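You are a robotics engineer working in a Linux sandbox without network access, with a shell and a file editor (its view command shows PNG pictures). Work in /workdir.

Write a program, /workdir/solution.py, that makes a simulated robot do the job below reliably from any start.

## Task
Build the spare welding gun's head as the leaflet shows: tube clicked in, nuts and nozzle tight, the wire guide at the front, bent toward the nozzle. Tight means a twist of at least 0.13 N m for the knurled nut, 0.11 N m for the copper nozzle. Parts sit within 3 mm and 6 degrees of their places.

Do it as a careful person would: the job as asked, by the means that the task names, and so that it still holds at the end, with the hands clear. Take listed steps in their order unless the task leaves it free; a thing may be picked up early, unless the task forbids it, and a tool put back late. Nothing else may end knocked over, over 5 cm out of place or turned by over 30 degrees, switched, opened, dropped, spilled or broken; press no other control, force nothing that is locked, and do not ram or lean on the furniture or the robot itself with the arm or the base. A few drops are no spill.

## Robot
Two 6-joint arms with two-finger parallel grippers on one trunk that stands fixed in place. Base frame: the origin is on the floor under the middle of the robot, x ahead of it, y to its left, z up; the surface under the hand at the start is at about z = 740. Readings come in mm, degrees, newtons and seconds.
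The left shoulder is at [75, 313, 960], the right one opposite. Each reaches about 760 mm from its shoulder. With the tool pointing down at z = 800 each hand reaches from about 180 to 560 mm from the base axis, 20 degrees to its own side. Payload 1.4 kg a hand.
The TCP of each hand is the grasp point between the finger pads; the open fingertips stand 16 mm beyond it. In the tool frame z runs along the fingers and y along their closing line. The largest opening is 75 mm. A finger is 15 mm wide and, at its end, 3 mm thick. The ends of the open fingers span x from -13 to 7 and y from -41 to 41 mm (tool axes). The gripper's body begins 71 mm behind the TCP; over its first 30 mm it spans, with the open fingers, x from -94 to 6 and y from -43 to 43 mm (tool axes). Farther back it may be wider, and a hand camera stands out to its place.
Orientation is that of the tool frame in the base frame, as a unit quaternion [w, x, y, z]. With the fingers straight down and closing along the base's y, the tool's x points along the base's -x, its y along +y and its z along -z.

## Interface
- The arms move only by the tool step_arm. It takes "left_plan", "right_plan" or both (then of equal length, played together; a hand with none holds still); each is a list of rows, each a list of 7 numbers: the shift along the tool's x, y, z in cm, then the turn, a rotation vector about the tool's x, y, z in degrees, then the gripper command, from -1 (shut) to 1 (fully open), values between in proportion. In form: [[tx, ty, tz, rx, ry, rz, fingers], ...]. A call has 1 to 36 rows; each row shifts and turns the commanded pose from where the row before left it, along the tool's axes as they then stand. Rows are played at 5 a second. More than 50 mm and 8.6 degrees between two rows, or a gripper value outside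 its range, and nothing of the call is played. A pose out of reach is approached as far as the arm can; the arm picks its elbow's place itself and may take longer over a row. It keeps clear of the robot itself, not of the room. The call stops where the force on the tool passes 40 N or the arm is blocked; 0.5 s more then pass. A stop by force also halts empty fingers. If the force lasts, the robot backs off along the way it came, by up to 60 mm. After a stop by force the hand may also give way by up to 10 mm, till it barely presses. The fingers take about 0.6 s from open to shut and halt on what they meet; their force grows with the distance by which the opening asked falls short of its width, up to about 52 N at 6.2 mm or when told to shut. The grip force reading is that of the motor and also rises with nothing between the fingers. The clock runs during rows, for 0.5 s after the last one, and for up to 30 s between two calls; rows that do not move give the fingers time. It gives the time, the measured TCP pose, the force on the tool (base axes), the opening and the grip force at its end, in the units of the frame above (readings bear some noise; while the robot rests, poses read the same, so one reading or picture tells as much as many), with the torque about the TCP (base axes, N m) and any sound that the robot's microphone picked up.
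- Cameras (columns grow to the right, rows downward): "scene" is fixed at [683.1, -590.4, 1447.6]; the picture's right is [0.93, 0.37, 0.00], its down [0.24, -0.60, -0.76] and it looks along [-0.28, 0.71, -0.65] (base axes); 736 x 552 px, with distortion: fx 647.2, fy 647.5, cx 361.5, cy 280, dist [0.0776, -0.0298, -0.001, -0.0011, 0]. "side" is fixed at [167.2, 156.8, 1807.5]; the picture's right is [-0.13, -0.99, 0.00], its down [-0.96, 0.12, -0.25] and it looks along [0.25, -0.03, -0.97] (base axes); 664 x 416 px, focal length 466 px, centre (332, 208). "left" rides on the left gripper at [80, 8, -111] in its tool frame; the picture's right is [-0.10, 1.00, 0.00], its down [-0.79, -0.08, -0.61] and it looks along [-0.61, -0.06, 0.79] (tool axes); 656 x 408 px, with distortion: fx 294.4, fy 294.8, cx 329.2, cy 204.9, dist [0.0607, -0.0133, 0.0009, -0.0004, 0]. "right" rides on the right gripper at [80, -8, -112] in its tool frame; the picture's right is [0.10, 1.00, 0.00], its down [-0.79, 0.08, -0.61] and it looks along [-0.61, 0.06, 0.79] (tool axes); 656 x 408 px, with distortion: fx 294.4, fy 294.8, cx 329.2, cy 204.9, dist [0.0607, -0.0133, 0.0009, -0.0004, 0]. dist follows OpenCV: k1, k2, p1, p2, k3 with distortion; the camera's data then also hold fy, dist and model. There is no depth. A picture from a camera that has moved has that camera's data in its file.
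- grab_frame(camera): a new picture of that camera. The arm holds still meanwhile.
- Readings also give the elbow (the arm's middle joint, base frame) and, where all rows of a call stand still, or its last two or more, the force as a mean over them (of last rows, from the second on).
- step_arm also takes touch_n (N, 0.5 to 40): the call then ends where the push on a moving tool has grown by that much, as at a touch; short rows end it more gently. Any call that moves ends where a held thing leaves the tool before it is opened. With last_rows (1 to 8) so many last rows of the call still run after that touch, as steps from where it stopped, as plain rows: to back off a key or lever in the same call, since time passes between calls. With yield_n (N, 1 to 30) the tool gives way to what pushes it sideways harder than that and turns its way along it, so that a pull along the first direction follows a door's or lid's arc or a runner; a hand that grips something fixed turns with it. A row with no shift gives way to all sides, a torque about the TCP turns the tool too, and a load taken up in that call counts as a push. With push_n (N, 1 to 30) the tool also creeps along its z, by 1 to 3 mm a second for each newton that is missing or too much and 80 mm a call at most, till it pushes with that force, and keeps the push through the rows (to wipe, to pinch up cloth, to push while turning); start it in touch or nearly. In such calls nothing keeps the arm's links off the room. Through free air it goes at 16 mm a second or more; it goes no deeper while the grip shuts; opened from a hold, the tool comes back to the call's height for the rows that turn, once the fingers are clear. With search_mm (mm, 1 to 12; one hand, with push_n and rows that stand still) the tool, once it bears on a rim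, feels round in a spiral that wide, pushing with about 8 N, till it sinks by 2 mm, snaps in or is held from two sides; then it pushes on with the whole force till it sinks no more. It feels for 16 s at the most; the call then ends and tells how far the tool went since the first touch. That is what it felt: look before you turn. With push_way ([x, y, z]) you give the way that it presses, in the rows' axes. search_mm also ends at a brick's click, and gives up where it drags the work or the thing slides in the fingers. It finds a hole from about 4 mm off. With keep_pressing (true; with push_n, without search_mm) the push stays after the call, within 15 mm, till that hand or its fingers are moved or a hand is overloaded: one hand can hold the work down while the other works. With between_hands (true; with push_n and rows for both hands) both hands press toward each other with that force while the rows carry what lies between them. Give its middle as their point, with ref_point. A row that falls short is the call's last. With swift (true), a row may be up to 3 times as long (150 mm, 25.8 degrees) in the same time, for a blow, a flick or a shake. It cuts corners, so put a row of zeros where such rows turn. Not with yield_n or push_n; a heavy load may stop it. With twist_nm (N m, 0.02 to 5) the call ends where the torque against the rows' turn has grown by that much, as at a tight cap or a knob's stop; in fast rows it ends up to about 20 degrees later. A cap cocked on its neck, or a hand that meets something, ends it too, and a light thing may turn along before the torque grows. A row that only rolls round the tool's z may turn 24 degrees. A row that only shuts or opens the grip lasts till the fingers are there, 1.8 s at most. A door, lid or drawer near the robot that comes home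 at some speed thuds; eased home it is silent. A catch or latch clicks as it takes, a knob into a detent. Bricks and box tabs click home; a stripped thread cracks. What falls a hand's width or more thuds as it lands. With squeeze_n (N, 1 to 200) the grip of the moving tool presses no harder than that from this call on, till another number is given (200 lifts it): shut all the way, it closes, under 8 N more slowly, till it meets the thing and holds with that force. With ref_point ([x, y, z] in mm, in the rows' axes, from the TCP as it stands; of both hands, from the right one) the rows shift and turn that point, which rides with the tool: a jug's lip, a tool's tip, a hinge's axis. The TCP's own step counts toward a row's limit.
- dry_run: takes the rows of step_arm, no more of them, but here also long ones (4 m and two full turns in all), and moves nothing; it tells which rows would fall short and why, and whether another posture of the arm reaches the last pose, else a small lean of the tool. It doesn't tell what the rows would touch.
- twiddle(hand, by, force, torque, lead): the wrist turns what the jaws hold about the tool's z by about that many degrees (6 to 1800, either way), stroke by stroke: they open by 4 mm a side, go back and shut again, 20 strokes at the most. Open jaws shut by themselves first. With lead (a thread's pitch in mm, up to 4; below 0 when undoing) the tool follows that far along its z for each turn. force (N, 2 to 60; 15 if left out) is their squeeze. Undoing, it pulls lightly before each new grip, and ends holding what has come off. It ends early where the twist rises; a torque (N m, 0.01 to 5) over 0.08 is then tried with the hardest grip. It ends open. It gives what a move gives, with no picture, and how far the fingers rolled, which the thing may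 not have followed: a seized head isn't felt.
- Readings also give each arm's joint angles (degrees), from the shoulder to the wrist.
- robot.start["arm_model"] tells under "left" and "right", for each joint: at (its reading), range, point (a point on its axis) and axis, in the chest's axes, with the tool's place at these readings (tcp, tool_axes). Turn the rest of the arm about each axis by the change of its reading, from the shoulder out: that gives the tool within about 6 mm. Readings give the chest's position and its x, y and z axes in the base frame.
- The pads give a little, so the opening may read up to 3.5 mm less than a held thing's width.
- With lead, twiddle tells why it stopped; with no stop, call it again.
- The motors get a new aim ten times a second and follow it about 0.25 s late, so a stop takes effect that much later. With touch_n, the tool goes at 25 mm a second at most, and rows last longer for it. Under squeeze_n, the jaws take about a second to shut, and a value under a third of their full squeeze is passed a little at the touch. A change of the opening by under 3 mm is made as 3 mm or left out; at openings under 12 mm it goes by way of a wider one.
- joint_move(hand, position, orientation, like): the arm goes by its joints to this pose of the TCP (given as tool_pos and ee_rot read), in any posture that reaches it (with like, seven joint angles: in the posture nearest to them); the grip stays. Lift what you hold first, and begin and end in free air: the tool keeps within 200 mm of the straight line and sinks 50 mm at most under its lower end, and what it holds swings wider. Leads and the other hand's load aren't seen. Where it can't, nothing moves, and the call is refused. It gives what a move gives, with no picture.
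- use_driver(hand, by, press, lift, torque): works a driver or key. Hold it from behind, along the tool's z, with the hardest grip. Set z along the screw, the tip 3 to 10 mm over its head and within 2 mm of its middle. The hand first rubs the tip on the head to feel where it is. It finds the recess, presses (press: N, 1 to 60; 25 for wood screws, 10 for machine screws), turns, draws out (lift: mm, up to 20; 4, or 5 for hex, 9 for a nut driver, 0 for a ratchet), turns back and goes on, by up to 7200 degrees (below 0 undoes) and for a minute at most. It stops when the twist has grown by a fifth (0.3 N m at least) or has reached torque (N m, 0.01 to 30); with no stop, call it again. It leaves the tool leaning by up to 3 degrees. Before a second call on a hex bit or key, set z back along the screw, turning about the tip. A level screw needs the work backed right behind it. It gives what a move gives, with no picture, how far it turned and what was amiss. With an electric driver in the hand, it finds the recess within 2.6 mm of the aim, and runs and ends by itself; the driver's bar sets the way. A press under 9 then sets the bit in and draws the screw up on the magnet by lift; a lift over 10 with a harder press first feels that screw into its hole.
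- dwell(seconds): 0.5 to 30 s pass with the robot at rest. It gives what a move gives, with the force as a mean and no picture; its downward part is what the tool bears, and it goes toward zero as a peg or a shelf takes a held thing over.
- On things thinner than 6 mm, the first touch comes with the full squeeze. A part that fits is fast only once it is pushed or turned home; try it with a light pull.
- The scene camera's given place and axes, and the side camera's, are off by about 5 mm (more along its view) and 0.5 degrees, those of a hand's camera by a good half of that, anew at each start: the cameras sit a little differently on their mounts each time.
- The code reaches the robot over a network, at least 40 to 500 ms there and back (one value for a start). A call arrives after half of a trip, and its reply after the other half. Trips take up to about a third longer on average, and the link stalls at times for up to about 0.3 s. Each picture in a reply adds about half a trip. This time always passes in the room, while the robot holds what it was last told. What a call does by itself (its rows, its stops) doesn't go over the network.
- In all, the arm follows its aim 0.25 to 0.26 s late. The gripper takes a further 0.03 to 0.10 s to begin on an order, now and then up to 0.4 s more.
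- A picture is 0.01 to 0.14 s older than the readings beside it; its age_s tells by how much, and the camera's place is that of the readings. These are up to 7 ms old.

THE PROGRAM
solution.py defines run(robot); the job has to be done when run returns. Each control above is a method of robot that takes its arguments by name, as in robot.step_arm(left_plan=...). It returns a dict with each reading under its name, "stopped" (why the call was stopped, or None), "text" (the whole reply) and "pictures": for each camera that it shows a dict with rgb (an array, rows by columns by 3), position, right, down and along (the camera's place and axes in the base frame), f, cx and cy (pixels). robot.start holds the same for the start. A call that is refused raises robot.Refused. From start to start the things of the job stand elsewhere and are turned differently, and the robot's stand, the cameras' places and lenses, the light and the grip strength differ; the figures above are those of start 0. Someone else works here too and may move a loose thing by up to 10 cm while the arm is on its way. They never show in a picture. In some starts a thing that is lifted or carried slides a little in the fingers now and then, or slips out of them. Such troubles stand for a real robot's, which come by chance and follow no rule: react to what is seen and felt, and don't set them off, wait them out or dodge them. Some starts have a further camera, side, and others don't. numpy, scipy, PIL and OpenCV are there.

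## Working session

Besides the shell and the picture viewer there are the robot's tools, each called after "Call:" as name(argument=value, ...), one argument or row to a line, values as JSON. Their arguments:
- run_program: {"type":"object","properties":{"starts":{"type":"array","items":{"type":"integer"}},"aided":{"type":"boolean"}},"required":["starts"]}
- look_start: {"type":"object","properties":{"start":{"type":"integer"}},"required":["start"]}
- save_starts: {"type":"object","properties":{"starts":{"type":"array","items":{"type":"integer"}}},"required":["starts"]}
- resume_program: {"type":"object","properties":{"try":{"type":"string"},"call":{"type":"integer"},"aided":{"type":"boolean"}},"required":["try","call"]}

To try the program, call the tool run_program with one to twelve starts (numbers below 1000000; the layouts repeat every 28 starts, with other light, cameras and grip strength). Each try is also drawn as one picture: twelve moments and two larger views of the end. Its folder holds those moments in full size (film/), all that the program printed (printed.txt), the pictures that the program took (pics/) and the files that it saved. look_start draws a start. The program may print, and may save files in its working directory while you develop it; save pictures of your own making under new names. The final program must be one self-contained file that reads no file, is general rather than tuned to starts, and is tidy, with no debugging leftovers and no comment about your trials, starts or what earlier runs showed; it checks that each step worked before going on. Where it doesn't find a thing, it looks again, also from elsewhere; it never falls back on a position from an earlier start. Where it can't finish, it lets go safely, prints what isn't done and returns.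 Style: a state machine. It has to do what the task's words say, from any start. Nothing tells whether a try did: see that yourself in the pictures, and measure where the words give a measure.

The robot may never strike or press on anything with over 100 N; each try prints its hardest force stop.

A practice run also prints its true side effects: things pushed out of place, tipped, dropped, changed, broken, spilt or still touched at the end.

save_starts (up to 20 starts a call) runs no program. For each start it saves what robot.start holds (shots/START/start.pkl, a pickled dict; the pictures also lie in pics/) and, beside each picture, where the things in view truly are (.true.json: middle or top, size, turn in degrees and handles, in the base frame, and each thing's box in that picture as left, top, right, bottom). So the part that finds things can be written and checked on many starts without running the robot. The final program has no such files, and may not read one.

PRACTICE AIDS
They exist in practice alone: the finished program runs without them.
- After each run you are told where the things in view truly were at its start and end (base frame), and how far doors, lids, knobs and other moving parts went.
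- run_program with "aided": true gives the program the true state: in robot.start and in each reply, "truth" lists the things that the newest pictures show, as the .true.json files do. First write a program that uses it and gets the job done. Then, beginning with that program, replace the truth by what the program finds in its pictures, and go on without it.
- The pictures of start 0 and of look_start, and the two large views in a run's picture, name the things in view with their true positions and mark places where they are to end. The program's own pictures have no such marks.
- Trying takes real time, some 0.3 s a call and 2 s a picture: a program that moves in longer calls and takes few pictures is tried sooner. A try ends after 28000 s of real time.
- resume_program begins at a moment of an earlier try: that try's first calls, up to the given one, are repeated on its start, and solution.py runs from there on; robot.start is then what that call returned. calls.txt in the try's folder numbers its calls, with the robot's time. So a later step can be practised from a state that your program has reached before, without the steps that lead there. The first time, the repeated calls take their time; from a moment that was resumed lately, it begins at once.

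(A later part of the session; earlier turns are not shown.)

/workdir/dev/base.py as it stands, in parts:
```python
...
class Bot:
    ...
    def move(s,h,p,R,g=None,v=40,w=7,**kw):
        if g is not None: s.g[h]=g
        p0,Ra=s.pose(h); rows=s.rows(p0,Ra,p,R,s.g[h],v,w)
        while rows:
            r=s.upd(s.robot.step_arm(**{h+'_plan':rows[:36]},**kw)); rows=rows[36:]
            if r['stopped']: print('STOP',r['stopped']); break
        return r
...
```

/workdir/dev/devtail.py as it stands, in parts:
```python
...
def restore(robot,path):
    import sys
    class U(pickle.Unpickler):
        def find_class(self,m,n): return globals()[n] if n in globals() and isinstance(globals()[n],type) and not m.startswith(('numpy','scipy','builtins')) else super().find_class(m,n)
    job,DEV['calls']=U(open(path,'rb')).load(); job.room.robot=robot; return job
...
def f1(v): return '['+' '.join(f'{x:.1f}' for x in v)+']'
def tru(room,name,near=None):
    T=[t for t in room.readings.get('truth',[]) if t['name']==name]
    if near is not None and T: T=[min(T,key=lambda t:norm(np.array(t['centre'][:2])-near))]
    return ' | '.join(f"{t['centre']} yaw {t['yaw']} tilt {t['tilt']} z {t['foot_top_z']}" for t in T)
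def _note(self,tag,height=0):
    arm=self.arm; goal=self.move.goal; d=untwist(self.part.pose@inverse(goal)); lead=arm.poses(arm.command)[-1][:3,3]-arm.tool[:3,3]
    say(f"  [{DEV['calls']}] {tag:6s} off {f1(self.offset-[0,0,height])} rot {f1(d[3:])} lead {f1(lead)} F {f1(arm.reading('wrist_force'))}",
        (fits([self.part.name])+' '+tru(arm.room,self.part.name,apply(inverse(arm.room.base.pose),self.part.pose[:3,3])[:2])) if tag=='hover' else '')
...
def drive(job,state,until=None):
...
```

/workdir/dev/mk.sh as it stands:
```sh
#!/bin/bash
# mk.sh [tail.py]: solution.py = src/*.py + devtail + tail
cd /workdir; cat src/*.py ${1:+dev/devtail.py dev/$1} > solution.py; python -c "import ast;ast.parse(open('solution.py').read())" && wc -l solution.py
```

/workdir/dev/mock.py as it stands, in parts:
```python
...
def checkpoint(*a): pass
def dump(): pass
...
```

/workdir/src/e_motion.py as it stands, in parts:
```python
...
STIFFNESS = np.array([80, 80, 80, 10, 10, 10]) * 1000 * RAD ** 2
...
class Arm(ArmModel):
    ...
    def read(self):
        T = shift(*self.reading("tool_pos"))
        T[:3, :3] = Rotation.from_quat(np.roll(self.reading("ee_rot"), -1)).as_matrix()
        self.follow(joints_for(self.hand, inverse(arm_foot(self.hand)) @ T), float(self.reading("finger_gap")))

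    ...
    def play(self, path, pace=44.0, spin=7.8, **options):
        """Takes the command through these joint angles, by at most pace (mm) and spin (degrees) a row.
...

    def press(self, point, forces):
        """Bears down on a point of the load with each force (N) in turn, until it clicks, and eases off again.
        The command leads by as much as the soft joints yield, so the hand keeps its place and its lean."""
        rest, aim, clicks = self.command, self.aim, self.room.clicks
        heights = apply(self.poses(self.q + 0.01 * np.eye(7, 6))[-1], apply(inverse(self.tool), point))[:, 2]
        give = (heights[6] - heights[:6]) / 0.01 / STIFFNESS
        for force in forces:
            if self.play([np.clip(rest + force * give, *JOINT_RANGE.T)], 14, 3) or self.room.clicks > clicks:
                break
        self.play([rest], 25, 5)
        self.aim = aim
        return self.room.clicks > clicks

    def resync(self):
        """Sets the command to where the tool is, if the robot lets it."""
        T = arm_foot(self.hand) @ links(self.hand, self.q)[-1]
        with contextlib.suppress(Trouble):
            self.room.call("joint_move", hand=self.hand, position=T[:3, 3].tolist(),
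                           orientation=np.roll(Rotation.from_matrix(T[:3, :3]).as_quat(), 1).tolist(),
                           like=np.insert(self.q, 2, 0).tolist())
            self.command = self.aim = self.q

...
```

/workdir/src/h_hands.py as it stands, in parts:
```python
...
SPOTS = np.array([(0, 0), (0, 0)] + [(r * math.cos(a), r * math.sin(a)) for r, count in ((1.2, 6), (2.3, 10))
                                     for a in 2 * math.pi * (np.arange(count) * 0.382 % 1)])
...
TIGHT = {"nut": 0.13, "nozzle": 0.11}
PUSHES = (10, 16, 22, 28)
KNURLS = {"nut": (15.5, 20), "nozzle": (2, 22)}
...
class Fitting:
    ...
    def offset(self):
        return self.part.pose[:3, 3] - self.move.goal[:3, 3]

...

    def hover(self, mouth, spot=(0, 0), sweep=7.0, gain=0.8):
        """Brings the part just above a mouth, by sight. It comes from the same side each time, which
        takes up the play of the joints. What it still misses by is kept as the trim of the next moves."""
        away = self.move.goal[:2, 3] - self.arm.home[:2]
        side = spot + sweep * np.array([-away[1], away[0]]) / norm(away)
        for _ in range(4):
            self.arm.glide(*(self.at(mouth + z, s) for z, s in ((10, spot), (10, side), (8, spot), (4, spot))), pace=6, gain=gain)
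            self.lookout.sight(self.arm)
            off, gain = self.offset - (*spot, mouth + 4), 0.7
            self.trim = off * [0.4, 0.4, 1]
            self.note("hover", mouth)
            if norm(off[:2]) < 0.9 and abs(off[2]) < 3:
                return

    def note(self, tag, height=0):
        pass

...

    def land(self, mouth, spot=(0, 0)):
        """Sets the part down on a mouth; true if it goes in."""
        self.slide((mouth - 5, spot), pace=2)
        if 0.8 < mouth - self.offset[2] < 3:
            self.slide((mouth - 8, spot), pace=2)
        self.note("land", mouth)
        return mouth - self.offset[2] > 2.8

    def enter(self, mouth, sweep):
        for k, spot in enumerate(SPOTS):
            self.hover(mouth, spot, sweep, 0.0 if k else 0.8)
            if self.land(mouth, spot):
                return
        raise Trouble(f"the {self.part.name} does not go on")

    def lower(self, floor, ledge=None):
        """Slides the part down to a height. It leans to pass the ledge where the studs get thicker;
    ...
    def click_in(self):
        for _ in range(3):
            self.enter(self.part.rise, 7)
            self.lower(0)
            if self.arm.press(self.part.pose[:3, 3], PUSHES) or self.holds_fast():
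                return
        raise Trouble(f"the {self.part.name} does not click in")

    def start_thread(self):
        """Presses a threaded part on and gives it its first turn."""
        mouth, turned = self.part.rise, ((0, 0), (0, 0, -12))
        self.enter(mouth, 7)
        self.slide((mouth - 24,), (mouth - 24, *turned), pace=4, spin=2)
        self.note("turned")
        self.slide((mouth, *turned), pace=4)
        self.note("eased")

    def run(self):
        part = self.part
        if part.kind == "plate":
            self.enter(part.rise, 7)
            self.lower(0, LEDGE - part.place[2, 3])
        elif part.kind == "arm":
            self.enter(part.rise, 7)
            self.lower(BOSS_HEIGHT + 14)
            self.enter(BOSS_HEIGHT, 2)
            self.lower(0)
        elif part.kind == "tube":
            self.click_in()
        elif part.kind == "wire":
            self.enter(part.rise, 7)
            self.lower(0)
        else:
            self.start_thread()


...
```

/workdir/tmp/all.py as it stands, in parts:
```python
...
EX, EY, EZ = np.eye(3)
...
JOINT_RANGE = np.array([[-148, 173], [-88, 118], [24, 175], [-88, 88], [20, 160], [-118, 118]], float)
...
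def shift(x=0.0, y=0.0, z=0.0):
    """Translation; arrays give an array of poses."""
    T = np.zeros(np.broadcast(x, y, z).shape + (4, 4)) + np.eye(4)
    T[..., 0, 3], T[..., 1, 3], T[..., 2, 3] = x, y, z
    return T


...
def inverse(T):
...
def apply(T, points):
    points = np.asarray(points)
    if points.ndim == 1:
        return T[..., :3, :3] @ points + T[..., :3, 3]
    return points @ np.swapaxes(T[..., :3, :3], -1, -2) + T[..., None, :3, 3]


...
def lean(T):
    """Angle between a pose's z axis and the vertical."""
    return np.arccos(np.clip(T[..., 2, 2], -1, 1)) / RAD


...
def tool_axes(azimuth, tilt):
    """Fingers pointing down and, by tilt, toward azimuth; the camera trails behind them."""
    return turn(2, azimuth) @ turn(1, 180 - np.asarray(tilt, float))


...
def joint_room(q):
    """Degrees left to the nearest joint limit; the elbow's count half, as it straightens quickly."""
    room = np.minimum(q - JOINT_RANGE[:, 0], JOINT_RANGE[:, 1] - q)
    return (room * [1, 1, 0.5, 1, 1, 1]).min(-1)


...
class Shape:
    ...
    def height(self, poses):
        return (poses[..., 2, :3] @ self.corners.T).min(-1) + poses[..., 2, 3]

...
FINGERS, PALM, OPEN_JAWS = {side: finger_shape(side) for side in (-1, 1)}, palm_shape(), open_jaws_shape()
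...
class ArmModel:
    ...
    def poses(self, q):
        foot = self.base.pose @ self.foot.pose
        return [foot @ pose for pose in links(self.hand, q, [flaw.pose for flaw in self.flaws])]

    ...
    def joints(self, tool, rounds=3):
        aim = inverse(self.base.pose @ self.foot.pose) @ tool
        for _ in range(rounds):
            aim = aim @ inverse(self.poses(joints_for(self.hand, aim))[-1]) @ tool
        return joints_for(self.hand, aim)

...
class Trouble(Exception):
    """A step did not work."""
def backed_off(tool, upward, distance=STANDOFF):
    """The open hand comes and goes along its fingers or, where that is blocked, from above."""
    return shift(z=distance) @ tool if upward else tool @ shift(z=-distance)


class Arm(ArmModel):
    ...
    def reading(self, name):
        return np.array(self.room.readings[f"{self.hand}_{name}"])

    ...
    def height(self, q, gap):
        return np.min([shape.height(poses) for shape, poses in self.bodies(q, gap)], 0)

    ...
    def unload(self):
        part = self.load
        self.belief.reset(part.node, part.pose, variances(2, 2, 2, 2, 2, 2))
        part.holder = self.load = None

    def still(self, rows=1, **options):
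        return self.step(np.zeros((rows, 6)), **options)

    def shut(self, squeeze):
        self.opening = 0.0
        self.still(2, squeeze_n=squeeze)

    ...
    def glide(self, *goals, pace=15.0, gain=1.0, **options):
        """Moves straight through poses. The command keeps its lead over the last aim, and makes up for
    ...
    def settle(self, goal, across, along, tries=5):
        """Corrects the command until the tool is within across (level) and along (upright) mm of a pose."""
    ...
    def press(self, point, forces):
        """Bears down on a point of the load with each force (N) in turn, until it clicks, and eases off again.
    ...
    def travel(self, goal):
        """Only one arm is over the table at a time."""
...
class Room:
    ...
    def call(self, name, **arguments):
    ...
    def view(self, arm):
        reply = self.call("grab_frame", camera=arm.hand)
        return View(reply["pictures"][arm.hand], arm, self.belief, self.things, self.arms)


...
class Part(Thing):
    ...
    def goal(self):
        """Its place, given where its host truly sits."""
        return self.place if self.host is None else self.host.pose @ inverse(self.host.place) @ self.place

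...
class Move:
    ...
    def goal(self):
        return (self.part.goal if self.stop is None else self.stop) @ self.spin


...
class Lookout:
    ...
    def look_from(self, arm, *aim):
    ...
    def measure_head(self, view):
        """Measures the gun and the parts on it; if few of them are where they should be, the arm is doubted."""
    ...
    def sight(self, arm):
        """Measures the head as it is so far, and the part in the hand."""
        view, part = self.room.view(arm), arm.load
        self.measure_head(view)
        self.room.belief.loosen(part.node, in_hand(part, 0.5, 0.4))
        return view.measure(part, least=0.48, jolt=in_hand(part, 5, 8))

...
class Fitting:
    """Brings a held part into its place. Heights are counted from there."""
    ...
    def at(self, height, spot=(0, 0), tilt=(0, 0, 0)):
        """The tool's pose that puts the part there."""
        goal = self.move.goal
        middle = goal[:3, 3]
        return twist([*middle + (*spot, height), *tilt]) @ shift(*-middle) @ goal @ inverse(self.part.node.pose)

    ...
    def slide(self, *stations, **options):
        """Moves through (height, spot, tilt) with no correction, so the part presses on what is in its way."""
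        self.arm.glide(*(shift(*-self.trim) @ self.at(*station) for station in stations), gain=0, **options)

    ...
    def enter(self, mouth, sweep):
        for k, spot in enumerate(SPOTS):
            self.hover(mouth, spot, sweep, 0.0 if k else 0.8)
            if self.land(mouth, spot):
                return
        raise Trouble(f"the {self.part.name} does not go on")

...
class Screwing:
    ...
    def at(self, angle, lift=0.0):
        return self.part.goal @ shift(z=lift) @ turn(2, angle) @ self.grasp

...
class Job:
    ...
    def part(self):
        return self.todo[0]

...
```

View /workdir/tmp/a.png

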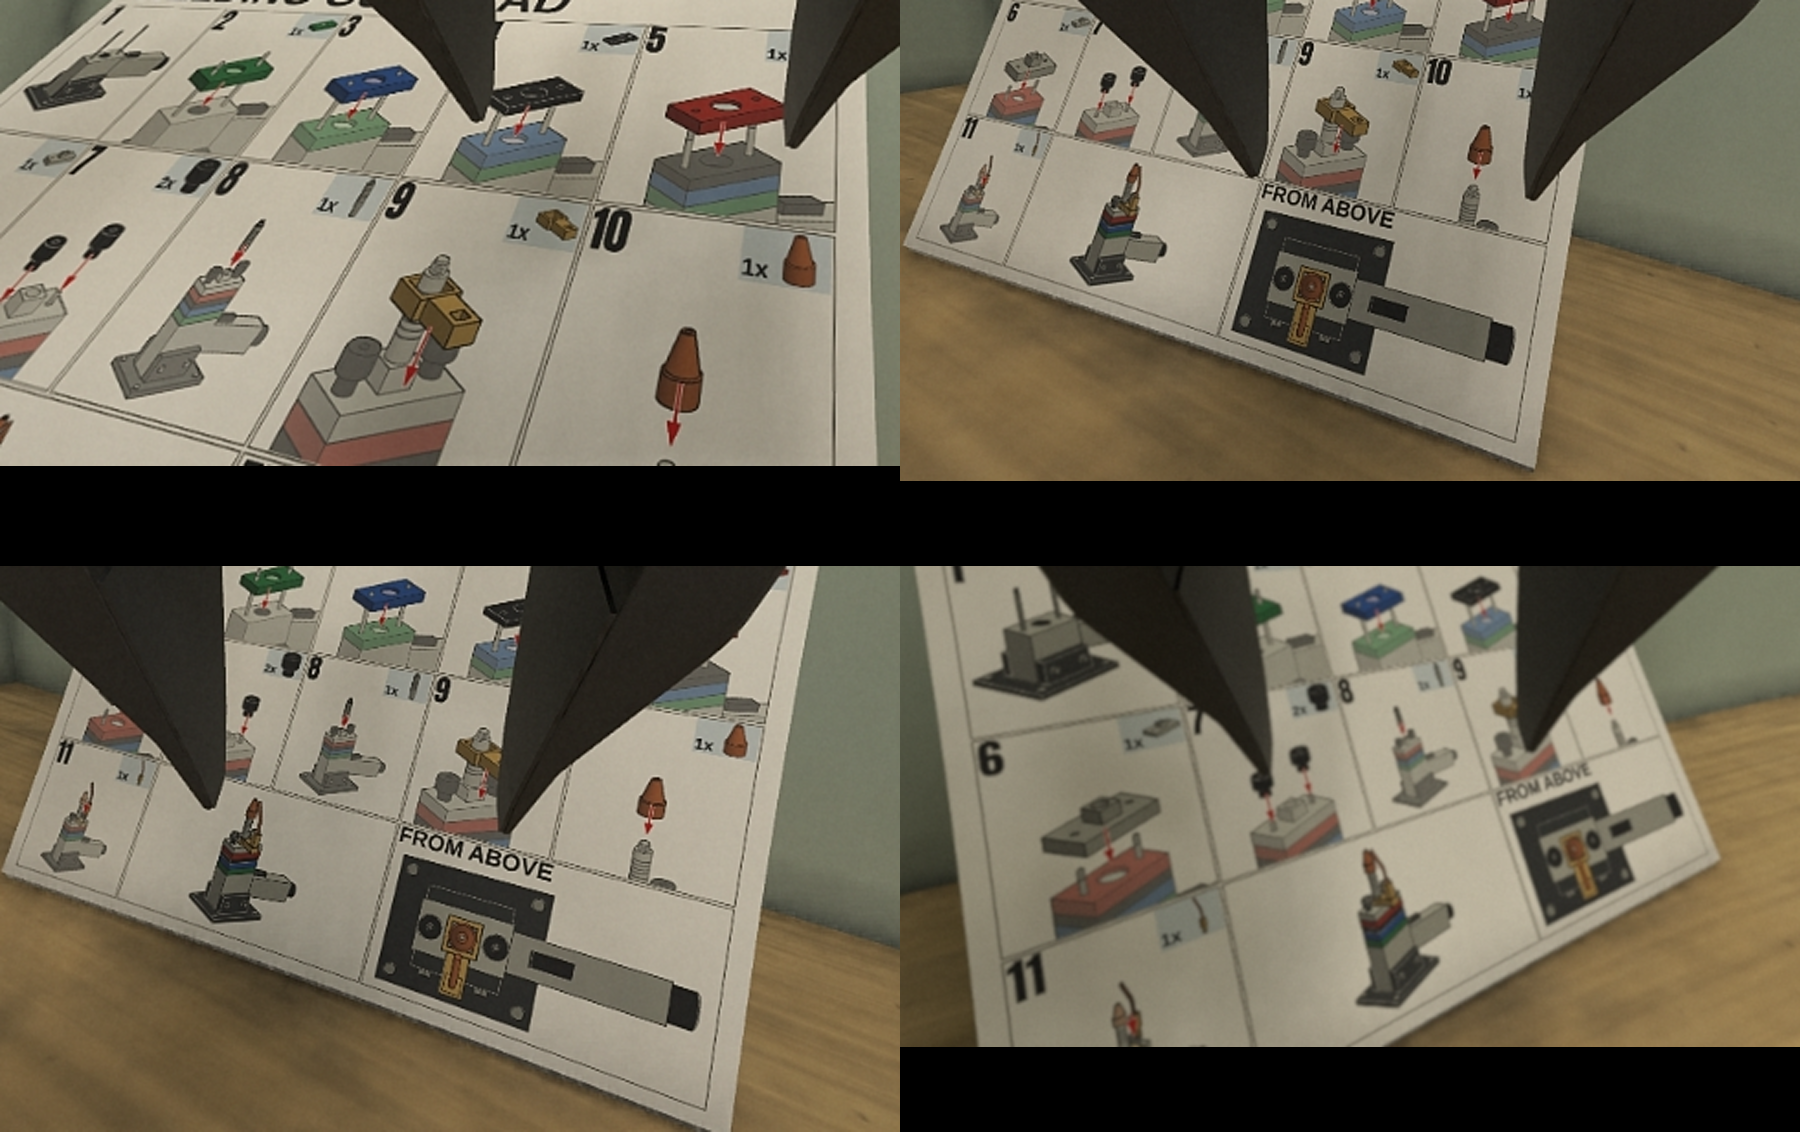

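```bash
cd /workdir; for s in 3 14; do echo == $s; sed -n '/checkpoint 10/,$p' runs/037_start$s/trace.txt | cut -c1-220 | grep -v hover; done; cat runs/037_start0/printed.txt | tail -20; sed -n 285,295p runs/037_start0/calls.txt | cut -c1-200
```

```text
== 3
== checkpoint 10 call 232 t=353.5 real=548
[232] t=354 NEXT_PART wire guide
[232] t=354 PLAN wire guide
  right width 13 open 31 skew 0 tilt 30->30 tcp [-0.0 -6.7 39.7] FIT at [249.8 55.2 7.9] lean 0
[232] t=354 APPROACH wire guide
   v60 wire q0.86 c0.88 n103
[234] t=359 TAKE wire guide
[242] t=368 FIT wire guide
  [251] land   off [-0.8 0.8 -3.4] rot [0.2 0.0 0.2] lead [0.6 0.2 -1.2] F [3.0 4.5 0.7] 
  [251] lower  off [-0.8 0.8 0.0] rot [0.2 0.0 0.2] lead [0.6 0.2 -1.2] F [3.0 4.5 0.7] 
  [252] lower  off [0.5 0.6 -0.7] rot [0.1 -0.1 0.0] lead [-0.5 0.4 1.1] F [1.5 1.1 -0.6] 
  [253] lower  off [-1.2 0.6 5.5] rot [0.3 0.1 0.2] lead [1.0 0.5 -5.2] F [4.5 2.5 4.7] 
  [255] press moved [-0.8 -2.3 -3.4] rot [-0.7 -0.3 0.4] dq [-0.1 3.1 2.2 3.5 -1.4 0.2] F [-4.2 -3.2 7.0] gap 12.2
  [256] press moved [-0.3 -3.9 -5.3] rot [-1.2 -0.3 0.5] dq [0.0 5.1 3.3 5.6 -2.1 0.3] F [0.0 0.4 14.3] gap 12.2
  [257] press moved [-0.1 -5.3 -7.2] rot [-1.6 -0.5 0.4] dq [-0.0 6.9 4.8 7.4 -3.0 0.1] F [-0.6 -0.6 18.0] gap 12.2
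  [258] press moved [1.5 -9.3 -12.0] rot [-2.4 -1.0 0.5] dq [-0.1 8.8 5.7 9.3 -3.8 -0.0] F [-2.6 -0.8 23.6] gap 12.2
  [259] press moved [1.5 -1.3 -0.7] rot [-0.4 -0.5 0.2] dq [-0.0 0.0 -0.2 -0.1 -0.1 0.4] F [2.5 3.9 1.6] gap 12.2
wire click: False
  [259] pressed off [1.6 -0.0 -1.6] rot [0.0 -0.4 0.3] lead [-1.4 1.0 1.0] F [2.5 3.9 1.6] 
[260] t=397 CHECK wire guide
  inspect [0.5 0.4 -2.3 1.7 -0.2 0.3] v65 q0.85 c0.87 [467.0, 18.0, 924.0] yaw -90.0 tilt 6 z [871.0, 977.0]
== checkpoint 11 call 261 t=396.8 real=631
[261] t=397 NEXT_PART 
[261] t=397 FINISH 
== 14
== checkpoint 10 call 276 t=461.3 real=698
[276] t=461 NEXT_PART wire guide
[276] t=461 PLAN wire guide
  right width 13 open 31 skew 0 tilt 20->21 tcp [-0.0 -5.3 40.7] FIT at [250.0 55.0 7.9] lean 0
[276] t=461 APPROACH wire guide
   v73 wire q0.88 c0.91 n88
[278] t=468 TAKE wire guide
[286] t=478 FIT wire guide
  [294] land   off [0.2 0.6 -2.4] rot [0.3 -0.1 0.1] lead [-1.9 0.1 -2.8] F [-0.8 -0.8 3.3] 
  [298] land   off [-0.2 1.2 -2.3] rot [0.6 0.0 -0.2] lead [-1.2 -0.3 -3.9] F [1.1 1.2 3.6] 
  [307] land   off [0.2 -0.8 -3.3] rot [-0.2 0.2 0.2] lead [-1.5 1.2 -0.5] F [5.7 3.6 2.7] 
  [307] lower  off [0.2 -0.8 0.0] rot [-0.2 0.2 0.2] lead [-1.5 1.2 -0.5] F [5.7 3.6 2.7] 
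  [308] lower  off [-0.6 -0.1 0.5] rot [-0.2 0.2 0.3] lead [-2.0 0.5 0.6] F [-1.2 -0.1 -0.2] 
  [309] lower  off [-0.6 -0.5 6.0] rot [0.0 0.3 0.2] lead [-2.2 1.1 -4.8] F [-0.1 0.2 3.6] 
  [311] press moved [0.5 -1.0 -1.9] rot [-0.5 -0.4 0.0] dq [0.3 3.0 1.7 1.9 -0.1 0.1] F [-1.6 0.8 8.2] gap 12.2
  [312] press moved [0.7 -1.8 -3.0] rot [-0.7 -0.4 0.0] dq [0.4 4.8 2.8 3.1 -0.2 0.1] F [0.2 0.3 14.4] gap 12.2
  [313] press moved [0.7 -3.4 -4.4] rot [-1.3 -0.8 0.1] dq [0.2 6.1 4.8 3.4 -0.6 -0.0] F [-1.3 -0.2 19.1] gap 12.2
  [314] press moved [2.1 -7.4 -8.1] rot [-2.0 -1.2 0.3] dq [0.2 8.0 5.3 4.7 -0.7 0.1] F [1.3 1.3 25.6] gap 12.2
  [315] press moved [0.8 -1.1 -0.8] rot [-0.6 -0.6 0.0] dq [0.2 -0.3 0.2 -0.9 0.1 0.1] F [-1.6 -0.6 0.6] gap 12.2
wire click: False
  [315] pressed off [0.5 -1.5 -1.3] rot [-0.6 -0.1 0.2] lead [-2.9 1.7 1.4] F [-1.6 -0.6 0.6] 
[316] t=526 CHECK wire guide
  inspect [0.1 -0.2 -3.9 2.5 -0.5 0.1] v82 q0.86 c0.91 [466.0, -82.0, 924.0] yaw -90.0 tilt 7 z [870.0, 977.0]
== checkpoint 11 call 317 t=525.5 real=820
[317] t=526 NEXT_PART 
[317] t=526 FINISH 
The collimator lens is in its place.
The focus lens is in its place.
The seal frame is in its place.
The cover glass is in its place.
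The front plate is in its place.
The scale tube is in its place.
The guide arm is in its place.
The wire guide is in its place.
end: calls 324 t=499.1 real=822 todo 0
285 439.0 s grab_frame
286 441.2 s step_arm
287 442.8 s step_arm
288 443.7 s step_arm
289 444.7 s step_arm
290 446.6 s step_arm
291 446.7 s grab_frame
292 451.4 s step_arm
293 455.1 s step_arm
294 455.1 s grab_frame
295 456.3 s step_arm
```

```bash
cd /workdir; cat > dev/g1.py <<'E'
def T(room,tag):
    room.call('grab_frame',camera='scene'); print(tag,'|',tru(room,'guide arm'),'|',tru(room,'wire guide'))
def run(robot):
    job=restore(robot,'/workdir/runs/037_start0/ck_10.pkl'); room=job.room
    drive(job,job.next_part,lambda j,n:n=='fit')
    f=Fitting(job.lookout,job.move); arm=job.arm
    arm.travel(arm.joints(f.at(f.part.rise+20))); job.lookout.sight(arm)
    f.enter(18,7); T(room,'entered')
    for h in (8,3,0):
        f.slide((h,),pace=4); print(f1(f.offset)); T(room,f'at {h}')
    grasp=arm.tool
    arm.unload(); arm.opening=25; arm.still(3); T(room,'opened')
    room.call('dwell',seconds=20); T(room,'dwelt')
    for dy in (-2,-4):
        arm.shut(200); T(room,'shut')
        arm.glide(shift(0,dy,1.5)@grasp,pace=2,gain=0); print(f1((arm.tool-grasp)[:3,3])); T(room,f'pulled {dy}')
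        arm.glide(shift(0,dy,0)@grasp,pace=2,gain=0); print(f1((arm.tool-grasp)[:3,3]))
        arm.opening=25; arm.still(3); T(room,'opened')
        room.call('dwell',seconds=20); T(room,'dwelt')
        arm.glide(grasp,pace=2,gain=0)
    arm.glide(backed_off(arm.tool,False)); T(room,'away')
    dump()
E
dev/mk.sh g1.py
```

```text
2104 solution.py
```

Call:
resume_program(
  try="037_start0",
  call=291,
  aided=true,
)

```text
start 0: the program ran to its end; ended at 557 s after 53 calls; force stops 0; side effects: none; picture: runs/038_start0/film.png
truly, at the start (base frame, mm): collimator lens middle [354.0, 302.0, 746.0], turned 110.0 degrees; focus lens middle [538.0, 261.0, 746.0], turned 149.0 degrees; seal frame middle [503.0, 400.0, 744.0], turned 180.0 degrees; cover glass middle [614.0, 359.0, 746.0], turned 39.0 degrees; front plate middle [368.0, 173.0, 752.0], turned -41.0 degrees; guide arm middle [563.0, 161.0, 746.0], turned 60.0 degrees; wire guide middle [561.0, -182.0, 800.0], turned -90.0 degrees; knurled nut middle [448.0, 187.0, 750.0], turned -75.0 degrees; knurled nut middle [378.0, 87.0, 750.0], turned 177.0 degrees; scale tube middle [483.0, -182.0, 783.0], turned -90.0 degrees; copper nozzle middle [397.0, -244.0, 749.0], turned 171.0 degrees; blue work t-shirt middle [496.0, -558.0, 777.0], its own corners (two of the hem, then the upper outer ends) [[398.0, -598.0, 742.0], [491.0, -525.0, 743.0], [405.0, -445.0, 741.0], [448.0, -615.0, 741.0]], the middle of its top edge [603.0, -456.0, 742.0], 14% lying open
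truly, at the end (base frame, mm): collimator lens middle [498.0, 68.0, 828.0], turned -90.0 degrees; focus lens middle [498.0, 68.0, 840.0], turned 90.0 degrees; seal frame middle [498.0, 68.0, 850.0], turned 90.0 degrees; cover glass middle [498.0, 68.0, 861.0], turned -90.0 degrees; front plate middle [498.0, 68.0, 879.0], turned -90.0 degrees; guide arm middle [482.0, 67.0, 886.0], turned -90.0 degrees; wire guide middle [465.0, 67.0, 923.0], turned -91.0 degrees; knurled nut middle [448.0, 187.0, 750.0], turned -75.0 degrees; knurled nut middle [378.0, 87.0, 750.0], turned 177.0 degrees; scale tube middle [498.0, 68.0, 909.0], turned -135.0 degrees; copper nozzle middle [397.0, -244.0, 749.0], turned 171.0 degrees; gun leaflet middle [785.0, 16.0, 873.0], turned -83.0 degrees
end: calls 302 t=462.6 real=527 todo 1
entered | [483.0, 67.0, 885.0] yaw -90.0 tilt 0 z [879.0, 891.0] | [472.0, 67.0, 940.0] yaw -91.0 tilt 1 z [888.0, 992.0]
[0.6 1.0 8.4]
at 8 | [483.0, 67.0, 885.0] yaw -90.0 tilt 0 z [879.0, 891.0] | [472.0, 67.0, 933.0] yaw -91.0 tilt 1 z [881.0, 986.0]
[0.0 1.2 4.7]
at 3 | [483.0, 67.0, 885.0] yaw -90.0 tilt 0 z [879.0, 891.0] | [472.0, 67.0, 929.0] yaw -91.0 tilt 1 z [877.0, 981.0]
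[0.9 0.4 0.4]
at 0 | [483.0, 67.0, 885.0] yaw -90.0 tilt 0 z [879.0, 891.0] | [472.0, 67.0, 925.0] yaw -91.0 tilt 1 z [873.0, 977.0]
opened | [482.0, 67.0, 886.0] yaw -90.0 tilt 8 z [876.0, 895.0] | [465.0, 67.0, 923.0] yaw -91.0 tilt 8 z [870.0, 977.0]
dwelt | [482.0, 67.0, 886.0] yaw -90.0 tilt 8 z [876.0, 895.0] | [465.0, 67.0, 923.0] yaw -91.0 tilt 8 z [870.0, 977.0]
shut | [482.0, 67.0, 886.0] yaw -90.0 tilt 8 z [876.0, 895.0] | [465.0, 67.0, 924.0] yaw -91.0 tilt 8 z [870.0, 977.0]
[-0.6 -0.2 1.7]
pulled -2 | [482.0, 67.0, 886.0] yaw -90.0 tilt 7 z [876.0, 895.0] | [465.0, 66.0, 924.0] yaw -91.0 tilt 8 z [870.0, 977.0]
[0.2 1.0 0.8]
opened | [482.0, 67.0, 886.0] yaw -90.0 tilt 8 z [876.0, 895.0] | [465.0, 66.0, 923.0] yaw -91.0 tilt 8 z [870.0, 977.0]
dwelt | [482.0, 67.0, 886.0] yaw -90.0 tilt 8 z [876.0, 895.0] | [465.0, 66.0, 923.0] yaw -91.0 tilt 8 z [870.0, 977.0]
shut | [482.0, 67.0, 886.0] yaw -90.0 tilt 7 z [876.0, 895.0] | [465.0, 67.0, 924.0] yaw -91.0 tilt 8 z [871.0, 977.0]
[-1.4 -0.2 5.0]
pulled -4 | [482.0, 67.0, 886.0] yaw -90.0 tilt 8 z [876.0, 895.0] | [465.0, 67.0, 923.0] yaw -91.0 tilt 8 z [870.0, 977.0]
[-1.6 -0.3 4.9]
opened | [482.0, 67.0, 886.0] yaw -90.0 tilt 8 z [876.0, 895.0] | [465.0, 67.0, 923.0] yaw -91.0 tilt 8 z [870.0, 977.0]
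dwelt | [482.0, 67.0, 886.0] yaw -90.0 tilt 8 z [876.0, 895.0] | [465.0, 67.0, 923.0] yaw -91.0 tilt 8 z [870.0, 977.0]
away | [482.0, 67.0, 886.0] yaw -90.0 tilt 8 z [876.0, 895.0] | [465.0, 67.0, 923.0] yaw -91.0 tilt 8 z [870.0, 977.0]
```

```bash
cd /workdir; cat > dev/g2.py <<'E'
def T(room,tag):
    room.call('grab_frame',camera='scene'); print(tag,'|',tru(room,'guide arm'),'|',tru(room,'wire guide'))
def run(robot):
    job=restore(robot,'/workdir/runs/037_start0/ck_10.pkl'); room=job.room
    arm=room.arms[0]
    best=None
    for tilt in range(5,45,5):
        hand=tool_axes(90,tilt); hand=shift(z=-FINGERS[1].height(hand))@hand
        tip=apply(hand,(3,0,16)); tool=shift(-tip[0],-tip[1],151)@hand
        r=min(joint_room(arm.joints(shift(z=z)@tool)) for z in (0,40)); print(tilt,r)
        if best is None or r>best[0]: best=(r,tool)
    tool=best[1]; arm.opening=21
    arm.travel(arm.joints(backed_off(tool,False))); job.lookout.measure_head(room.view(arm))
    for d in (28,17,9,4): arm.glide(backed_off(tool,False,d),pace=8,gain=.8)
    arm.settle(backed_off(tool,False,4),.7,2); room.view(arm)
    arm.glide(shift(z=-2)@tool,pace=3,gain=0); print(f1((arm.tool-tool)[:3,3])); room.view(arm)
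    print('click',arm.press(np.array([0,0,151.]),(10,16,22,28,34))); T(room,'pressed')
    arm.glide(backed_off(arm.tool,False)); T(room,'away')
    drive(job,job.next_part,lambda j,n:n=='fit')
    f=Fitting(job.lookout,job.move); arm=job.arm
    arm.travel(arm.joints(f.at(f.part.rise+20))); job.lookout.sight(arm)
    f.enter(18,7); T(room,'entered')
    for h in (8,3,0):
        f.slide((h,),pace=4); print(f1(f.offset)); T(room,f'at {h}')
    for dy in (-3,-6,-9):
        f.slide((0,(0,dy)),pace=2); print(f1(f.offset),arm.reading('wrist_force')); T(room,f'pulled {dy}')
    f.slide((0,(0,-4)),pace=2); print(f1(f.offset),arm.reading('wrist_force')); T(room,f'eased')
    arm.unload(); arm.opening=25; arm.still(3); T(room,'opened')
    room.call('dwell',seconds=20); T(room,'dwelt')
    arm.glide(backed_off(arm.tool,False)); T(room,'away')
    dump()
E
dev/mk.sh g2.py
```

```text
2113 solution.py
```

Call:
resume_program(
  try="037_start0",
  call=291,
  aided=true,
)

```text
start 0: the program ran to its end; ended at 526 s after 58 calls; force stops 0; side effects: none; picture: runs/039_start0/film.png
truly, at the start (base frame, mm): collimator lens middle [354.0, 302.0, 746.0], turned 110.0 degrees; focus lens middle [538.0, 261.0, 746.0], turned 149.0 degrees; seal frame middle [503.0, 400.0, 744.0], turned 180.0 degrees; cover glass middle [614.0, 359.0, 746.0], turned 39.0 degrees; front plate middle [368.0, 173.0, 752.0], turned -41.0 degrees; guide arm middle [563.0, 161.0, 746.0], turned 60.0 degrees; wire guide middle [561.0, -182.0, 800.0], turned -90.0 degrees; knurled nut middle [448.0, 187.0, 750.0], turned -75.0 degrees; knurled nut middle [378.0, 87.0, 750.0], turned 177.0 degrees; scale tube middle [483.0, -182.0, 783.0], turned -90.0 degrees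; copper nozzle middle [397.0, -244.0, 749.0], turned 171.0 degrees; blue work t-shirt middle [496.0, -558.0, 777.0], its own corners (two of the hem, then the upper outer ends) [[398.0, -598.0, 742.0], [491.0, -525.0, 743.0], [405.0, -445.0, 741.0], [448.0, -615.0, 741.0]], the middle of its top edge [603.0, -456.0, 742.0], 14% lying open
truly, at the end (base frame, mm): collimator lens middle [498.0, 68.0, 828.0], turned -90.0 degrees; focus lens middle [498.0, 68.0, 840.0], turned 90.0 degrees; seal frame middle [498.0, 68.0, 850.0], turned 90.0 degrees; cover glass middle [498.0, 68.0, 861.0], turned -90.0 degrees; front plate middle [497.0, 68.0, 879.0], turned -90.0 degrees; guide arm middle [482.0, 68.0, 885.0], turned -89.0 degrees; wire guide middle [468.0, 67.0, 924.0], turned -91.0 degrees; knurled nut middle [448.0, 187.0, 750.0], turned -75.0 degrees; knurled nut middle [378.0, 87.0, 750.0], turned 177.0 degrees; scale tube middle [497.0, 68.0, 909.0], turned -135.0 degrees; copper nozzle middle [397.0, -244.0, 749.0], turned 171.0 degrees; gun leaflet middle [785.0, 16.0, 873.0], turned -83.0 degrees
5 -6.803247066747346
10 -5.119607444104381
15 4.441261868825951
20 12.954519800322888
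25 18.740999972123145
30 23.506795856054403
35 27.693659309659843
40 31.492652652236366
[-0.6 0.5 -1.4]
click False
pressed | [483.0, 67.0, 885.0] yaw -90.0 tilt 0 z [879.0, 891.0] | [561.0, -182.0, 800.0] yaw -90.0 tilt 0 z [748.0, 852.0]
away | [481.0, 69.0, 885.0] yaw -90.0 tilt 0 z [879.0, 891.0] | [561.0, -182.0, 800.0] yaw -90.0 tilt 0 z [748.0, 852.0]
end: calls 319 t=480.0 real=57 todo 1
entered | [482.0, 69.0, 885.0] yaw -89.0 tilt 0 z [879.0, 891.0] | [471.0, 68.0, 939.0] yaw -91.0 tilt 0 z [887.0, 991.0]
[1.0 0.8 8.8]
at 8 | [482.0, 68.0, 885.0] yaw -89.0 tilt 0 z [879.0, 891.0] | [471.0, 68.0, 933.0] yaw -91.0 tilt 1 z [881.0, 985.0]
[1.1 1.0 2.1]
at 3 | [482.0, 68.0, 885.0] yaw -89.0 tilt 0 z [879.0, 891.0] | [471.0, 68.0, 926.0] yaw -91.0 tilt 1 z [874.0, 978.0]
[0.7 0.2 0.0]
at 0 | [482.0, 68.0, 885.0] yaw -89.0 tilt 3 z [878.0, 893.0] | [471.0, 68.0, 924.0] yaw -91.0 tilt 1 z [872.0, 976.0]
[0.8 -0.3 0.9] [1.9 3.2 0.2]
pulled -3 | [482.0, 68.0, 885.0] yaw -89.0 tilt 0 z [879.0, 891.0] | [470.0, 67.0, 925.0] yaw -91.0 tilt 0 z [873.0, 977.0]
[-0.2 -1.8 0.8] [ 2.7  2.7 -1.2]
pulled -6 | [482.0, 68.0, 885.0] yaw -88.0 tilt 0 z [879.0, 891.0] | [470.0, 67.0, 925.0] yaw -91.0 tilt 0 z [873.0, 977.0]
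[-0.7 -2.2 1.1] [ 2.8  2.4 -1.1]
pulled -9 | [482.0, 68.0, 885.0] yaw -88.0 tilt 0 z [879.0, 891.0] | [469.0, 67.0, 925.0] yaw -91.0 tilt 0 z [873.0, 977.0]
[0.3 -1.2 5.8] [-1.9 -2.5 -1.5]
eased | [482.0, 68.0, 885.0] yaw -88.0 tilt 0 z [879.0, 891.0] | [469.0, 67.0, 931.0] yaw -91.0 tilt 1 z [879.0, 982.0]
opened | [482.0, 68.0, 885.0] yaw -89.0 tilt 2 z [878.0, 892.0] | [468.0, 67.0, 924.0] yaw -91.0 tilt 2 z [872.0, 977.0]
dwelt | [482.0, 68.0, 885.0] yaw -89.0 tilt 2 z [878.0, 892.0] | [468.0, 67.0, 924.0] yaw -91.0 tilt 2 z [872.0, 977.0]
away | [482.0, 68.0, 885.0] yaw -89.0 tilt 2 z [878.0, 892.0] | [468.0, 67.0, 924.0] yaw -91.0 tilt 2 z [872.0, 977.0]
```

```bash
cd /workdir; grep press runs/039_start0/trace.txt | cut -c1-200
```

```text
  [301] press moved [1.2 -1.7 -3.2] rot [-0.6 -0.1 -0.4] dq [-0.3 3.2 2.6 5.6 -1.8 -0.2] F [0.1 -0.7 10.1] gap 21.1
  [302] press moved [0.9 -3.9 -5.4] rot [-1.3 -0.0 -0.5] dq [-0.3 5.1 4.0 8.8 -2.8 -0.3] F [0.2 -0.8 15.9] gap 21.1
  [303] press moved [0.2 -6.2 -9.5] rot [-1.9 0.2 -0.7] dq [-0.3 6.9 5.1 12.4 -3.8 -0.1] F [0.5 -1.1 21.8] gap 21.1
  [304] press moved [3.5 2.1 -0.6] rot [0.5 -0.1 -0.3] dq [0.0 0.0 0.0 0.0 0.0 0.0] F [0.2 -0.8 2.4] gap 21.1
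  [305] press moved [1.8 2.4 -0.6] rot [0.2 -0.5 -0.4] dq [-0.1 -0.1 0.2 0.4 0.3 0.1] F [0.5 -0.8 3.6] gap 20.8
```

```bash
cd /workdir; rm -rf tmp/src_ctx7; cp -r src tmp/src_ctx7; python - <<'E'
import re
def sub(f,a,b):
    s=open(f).read(); assert s.count(a)==1,(f,a,s.count(a)); open(f,'w').write(s.replace(a,b))
s=open('src/e_motion.py').read()
a=s.index('    def press(self'); b=s.index('    def resync')
s=s[:a]+'''    def bear(self, point, force):
        """Adds to the force (N) with which a point of the load bears on something. The command leads
        by as much as the soft joints yield, so the hand keeps its place and its lean."""
        spots, aim = apply(self.poses(self.q + 0.01 * np.eye(7, 6))[-1], apply(inverse(self.tool), point)), self.aim
        lead = (spots[:6] - spots[6]) @ force / 0.01 / STIFFNESS
        stopped = self.play([np.clip(self.command + lead, *JOINT_RANGE.T)], 14, 3)
        if not stopped:
            self.aim = aim
        return stopped

    def press(self, point, forces):
        """Bears down with each force in turn, until the load clicks, and eases off again."""
        rest, aim, clicks = self.command, self.aim, self.room.clicks
        for more in np.diff(forces, prepend=0):
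            if self.bear(point, -more * EZ) or self.room.clicks > clicks:
                break
        self.play([rest], 25, 5)
        self.aim = aim
        return self.room.clicks > clicks

'''+s[b:]
open('src/e_motion.py','w').write(s)
H='src/h_hands.py'
sub(H,'''    def land(self, mouth, spot=(0, 0)):
        """Sets the part down on a mouth; true if it goes in."""
        self.slide((mouth - 5, spot), pace=2)
        if 0.8 < mouth - self.offset[2] < 3:
            self.slide((mouth - 8, spot), pace=2)
        self.note("land", mouth)
        return mouth - self.offset[2] > 2.8

    def enter(self, mouth, sweep):
        for k, spot in enumerate(SPOTS):
            self.hover(mouth, spot, sweep, 0.0 if k else 0.8)
            if self.land(mouth, spot):
                return
''','''    def land(self, mouth, spot, depth):
        """Sets the part down on a mouth; true if it goes in by depth."""
        self.slide((mouth - depth - 2.2, spot), pace=2)
        if -2 < mouth - depth - self.offset[2] < 0.2:
            self.slide((mouth - depth - 5.2, spot), pace=2)
        self.note("land", mouth)
        return mouth - self.offset[2] > depth

    def enter(self, mouth, sweep=7.0, depth=2.8):
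        for k, spot in enumerate(SPOTS):
            self.hover(mouth, spot, sweep, 0.0 if k else 0.8)
            if self.land(mouth, spot, depth):
                return
''')
sub(H,'def hover(self, mouth, spot=(0, 0), sweep=7.0, gain=0.8):','def hover(self, mouth, spot, sweep, gain):')
sub(H,'''    def start_thread(self):''','''    def hang_in(self):
        """The wire guide's weight tips the guide arm as far as the play of its ring allows.
        So the arm is drawn forward, until the ring bears on the boss, before it gets that weight."""
        self.enter(self.part.rise, depth=5.5)
        middle = ((self.part.place - self.move.goal)[0, 3], 0)
        self.slide((6, middle), pace=3)
        self.note("in")
        socket = apply(self.part.pose, 10 * EZ)
        self.arm.bear(socket, -DRAW * EY)
        self.note("drawn")
        for aim in range(4, -9, -2):
            self.slide((aim, middle), pace=3)
            self.note("down")
            if self.offset[2] < 0.8:
                break
        self.arm.bear(socket, 0.7 * DRAW * EY)
        self.note("eased")

    def start_thread(self):''')
sub(H,'''            self.enter(part.rise, 7)
            self.lower(0)
        else:''','''            self.hang_in()
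        else:''')
sub(H,'PUSHES = (10, 16, 22, 28)','PUSHES, DRAW = (10, 16, 22, 28), 3.0')
s=open(H).read().replace('rise, 7)','rise)').replace('self.enter(mouth, 7)','self.enter(mouth)'); open(H,'w').write(s)
E
cat > dev/g3.py <<'E'
def T(room,tag):
    room.call('grab_frame',camera='scene'); print(tag,'|',tru(room,'guide arm'),'|',tru(room,'wire guide'))
def note2(self,tag,h=0):
    _note(self,tag,h)
    if tag not in('hover',): T(self.arm.room,tag+f1(self.offset))
Fitting.note=note2
def run(robot):
    job=restore(robot,'/workdir/runs/037_start0/ck_10.pkl'); room=job.room
    drive(job,job.next_part,lambda j,n:n=='check'); T(room,'away')
    checkpoint(job,'a'); room.view(job.arm)
    for arm,swing in ((job.arm,0),(job.arm,40),(job.arm,-40)):
        job.lookout.look_from(arm,job.part.goal[:3,3]+[0,0,20],200,70,swing)
    dump()
E
dev/mk.sh g3.py
```

```text
2119 solution.py
```

Call:
resume_program(
  try="037_start0",
  call=291,
  aided=true,
)

```text
start 0: the program ran to its end; ended at 494 s after 48 calls; force stops 0; side effects: none; picture: runs/040_start0/film.png
truly, at the start (base frame, mm): collimator lens middle [354.0, 302.0, 746.0], turned 110.0 degrees; focus lens middle [538.0, 261.0, 746.0], turned 149.0 degrees; seal frame middle [503.0, 400.0, 744.0], turned 180.0 degrees; cover glass middle [614.0, 359.0, 746.0], turned 39.0 degrees; front plate middle [368.0, 173.0, 752.0], turned -41.0 degrees; guide arm middle [563.0, 161.0, 746.0], turned 60.0 degrees; wire guide middle [561.0, -182.0, 800.0], turned -90.0 degrees; knurled nut middle [448.0, 187.0, 750.0], turned -75.0 degrees; knurled nut middle [378.0, 87.0, 750.0], turned 177.0 degrees; scale tube middle [483.0, -182.0, 783.0], turned -90.0 degrees; copper nozzle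 middle [397.0, -244.0, 749.0], turned 171.0 degrees; blue work t-shirt middle [496.0, -558.0, 777.0], its own corners (two of the hem, then the upper outer ends) [[398.0, -598.0, 742.0], [491.0, -525.0, 743.0], [405.0, -445.0, 741.0], [448.0, -615.0, 741.0]], the middle of its top edge [603.0, -456.0, 742.0], 14% lying open
truly, at the end (base frame, mm): collimator lens middle [498.0, 68.0, 828.0], turned -90.0 degrees; focus lens middle [498.0, 68.0, 840.0], turned 90.0 degrees; seal frame middle [498.0, 68.0, 850.0], turned 90.0 degrees; cover glass middle [498.0, 68.0, 861.0], turned -90.0 degrees; front plate middle [498.0, 68.0, 879.0], turned -90.0 degrees; guide arm middle [482.0, 67.0, 886.0], turned -90.0 degrees; wire guide middle [464.0, 68.0, 923.0], turned -90.0 degrees; knurled nut middle [448.0, 187.0, 750.0], turned -75.0 degrees; knurled nut middle [378.0, 87.0, 750.0], turned 177.0 degrees; scale tube middle [498.0, 68.0, 909.0], turned -135.0 degrees; copper nozzle middle [397.0, -244.0, 749.0], turned 171.0 degrees; gun leaflet middle [785.0, 16.0, 873.0], turned -83.0 degrees
land[-0.9 0.5 11.6] | [482.0, 67.0, 886.0] yaw -91.0 tilt 7 z [876.0, 895.0] | [470.0, 68.0, 935.0] yaw -91.0 tilt 1 z [883.0, 987.0]
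in[-1.0 0.8 8.0] | [482.0, 67.0, 886.0] yaw -91.0 tilt 7 z [876.0, 895.0] | [471.0, 68.0, 932.0] yaw -91.0 tilt 1 z [880.0, 984.0]
drawn[-3.2 -3.3 7.6] | [482.0, 67.0, 887.0] yaw -90.0 tilt 4 z [879.0, 895.0] | [470.0, 67.0, 934.0] yaw -90.0 tilt 1 z [882.0, 986.0]
down[-3.4 -3.1 6.8] | [482.0, 67.0, 886.0] yaw -90.0 tilt 7 z [876.0, 895.0] | [470.0, 67.0, 932.0] yaw -90.0 tilt 1 z [880.0, 984.0]
down[-3.5 -2.9 6.5] | [482.0, 67.0, 886.0] yaw -90.0 tilt 7 z [876.0, 895.0] | [470.0, 67.0, 931.0] yaw -90.0 tilt 1 z [879.0, 983.0]
down[-3.4 -2.8 6.3] | [482.0, 67.0, 886.0] yaw -90.0 tilt 7 z [876.0, 895.0] | [470.0, 67.0, 931.0] yaw -90.0 tilt 1 z [879.0, 983.0]
down[-3.5 -2.8 5.7] | [482.0, 67.0, 886.0] yaw -90.0 tilt 7 z [876.0, 895.0] | [470.0, 67.0, 930.0] yaw -90.0 tilt 1 z [878.0, 982.0]
down[-3.5 -2.6 5.7] | [482.0, 67.0, 886.0] yaw -90.0 tilt 7 z [876.0, 895.0] | [470.0, 67.0, 930.0] yaw -90.0 tilt 1 z [878.0, 982.0]
down[-3.6 -2.8 4.9] | [482.0, 67.0, 886.0] yaw -90.0 tilt 7 z [876.0, 895.0] | [470.0, 67.0, 930.0] yaw -90.0 tilt 1 z [878.0, 982.0]
down[-3.8 -2.8 4.3] | [482.0, 67.0, 886.0] yaw -90.0 tilt 7 z [876.0, 895.0] | [470.0, 67.0, 930.0] yaw -90.0 tilt 1 z [878.0, 981.0]
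eased[-2.0 -0.7 4.7] | [482.0, 67.0, 886.0] yaw -90.0 tilt 7 z [876.0, 895.0] | [470.0, 67.0, 929.0] yaw -90.0 tilt 1 z [877.0, 981.0]
end: calls 331 t=484.4 real=88 todo 1
away | [482.0, 67.0, 886.0] yaw -90.0 tilt 7 z [876.0, 895.0] | [464.0, 68.0, 923.0] yaw -90.0 tilt 7 z [870.0, 977.0]
```

```bash
cd /workdir; python - <<'E'
s=open('src/h_hands.py').read()
a=s.index('    def hang_in(self'); b=s.index('    def start_thread')
s=s[:a]+'''    def creep(self, start, stop, height, spot):
        """Takes the aim from one height toward another in small steps, until the part has passed a height."""
        way = np.sign(stop - start)
        for aim in np.arange(start, stop, 2.5 * way):
            self.slide((aim, spot), pace=3)
            self.note("creep", aim)
            if way * (self.offset[2] - height) > 0:
                return True
        return False

    def hang_in(self):
        """The wire guide tips the guide arm as far as the play of its ring allows. So it is lifted again, which
        lets the arm lie flat, and draws the arm forward until the ring bears on the boss, before it is let down."""
        self.enter(self.part.rise, depth=5.5)
        middle = ((self.part.place - self.move.goal)[0, 3], 0)
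        self.slide((9, middle, (3, 0, 0)), (-2, middle, (3, 0, 0)), pace=3, spin=2)
        self.note("in")
        for _ in range(3):
            self.creep(2, 20, self.offset[2] + 3.5, middle)
            socket, lifted = apply(self.part.pose, 10 * EZ), self.offset[2]
            self.arm.bear(socket, -DRAW * EY)
            self.note("drawn")
            seated = self.creep(lifted - 2, -12, 1.0, middle)
            self.arm.bear(socket, (0.7 if seated else 1) * DRAW * EY)
            self.note("eased")
            if seated:
                return
        raise Trouble(f"the {self.part.name} sticks in its socket")

'''+s[b:]
open('src/h_hands.py','w').write(s)
E
dev/mk.sh g3.py
```

```text
2130 solution.py
```

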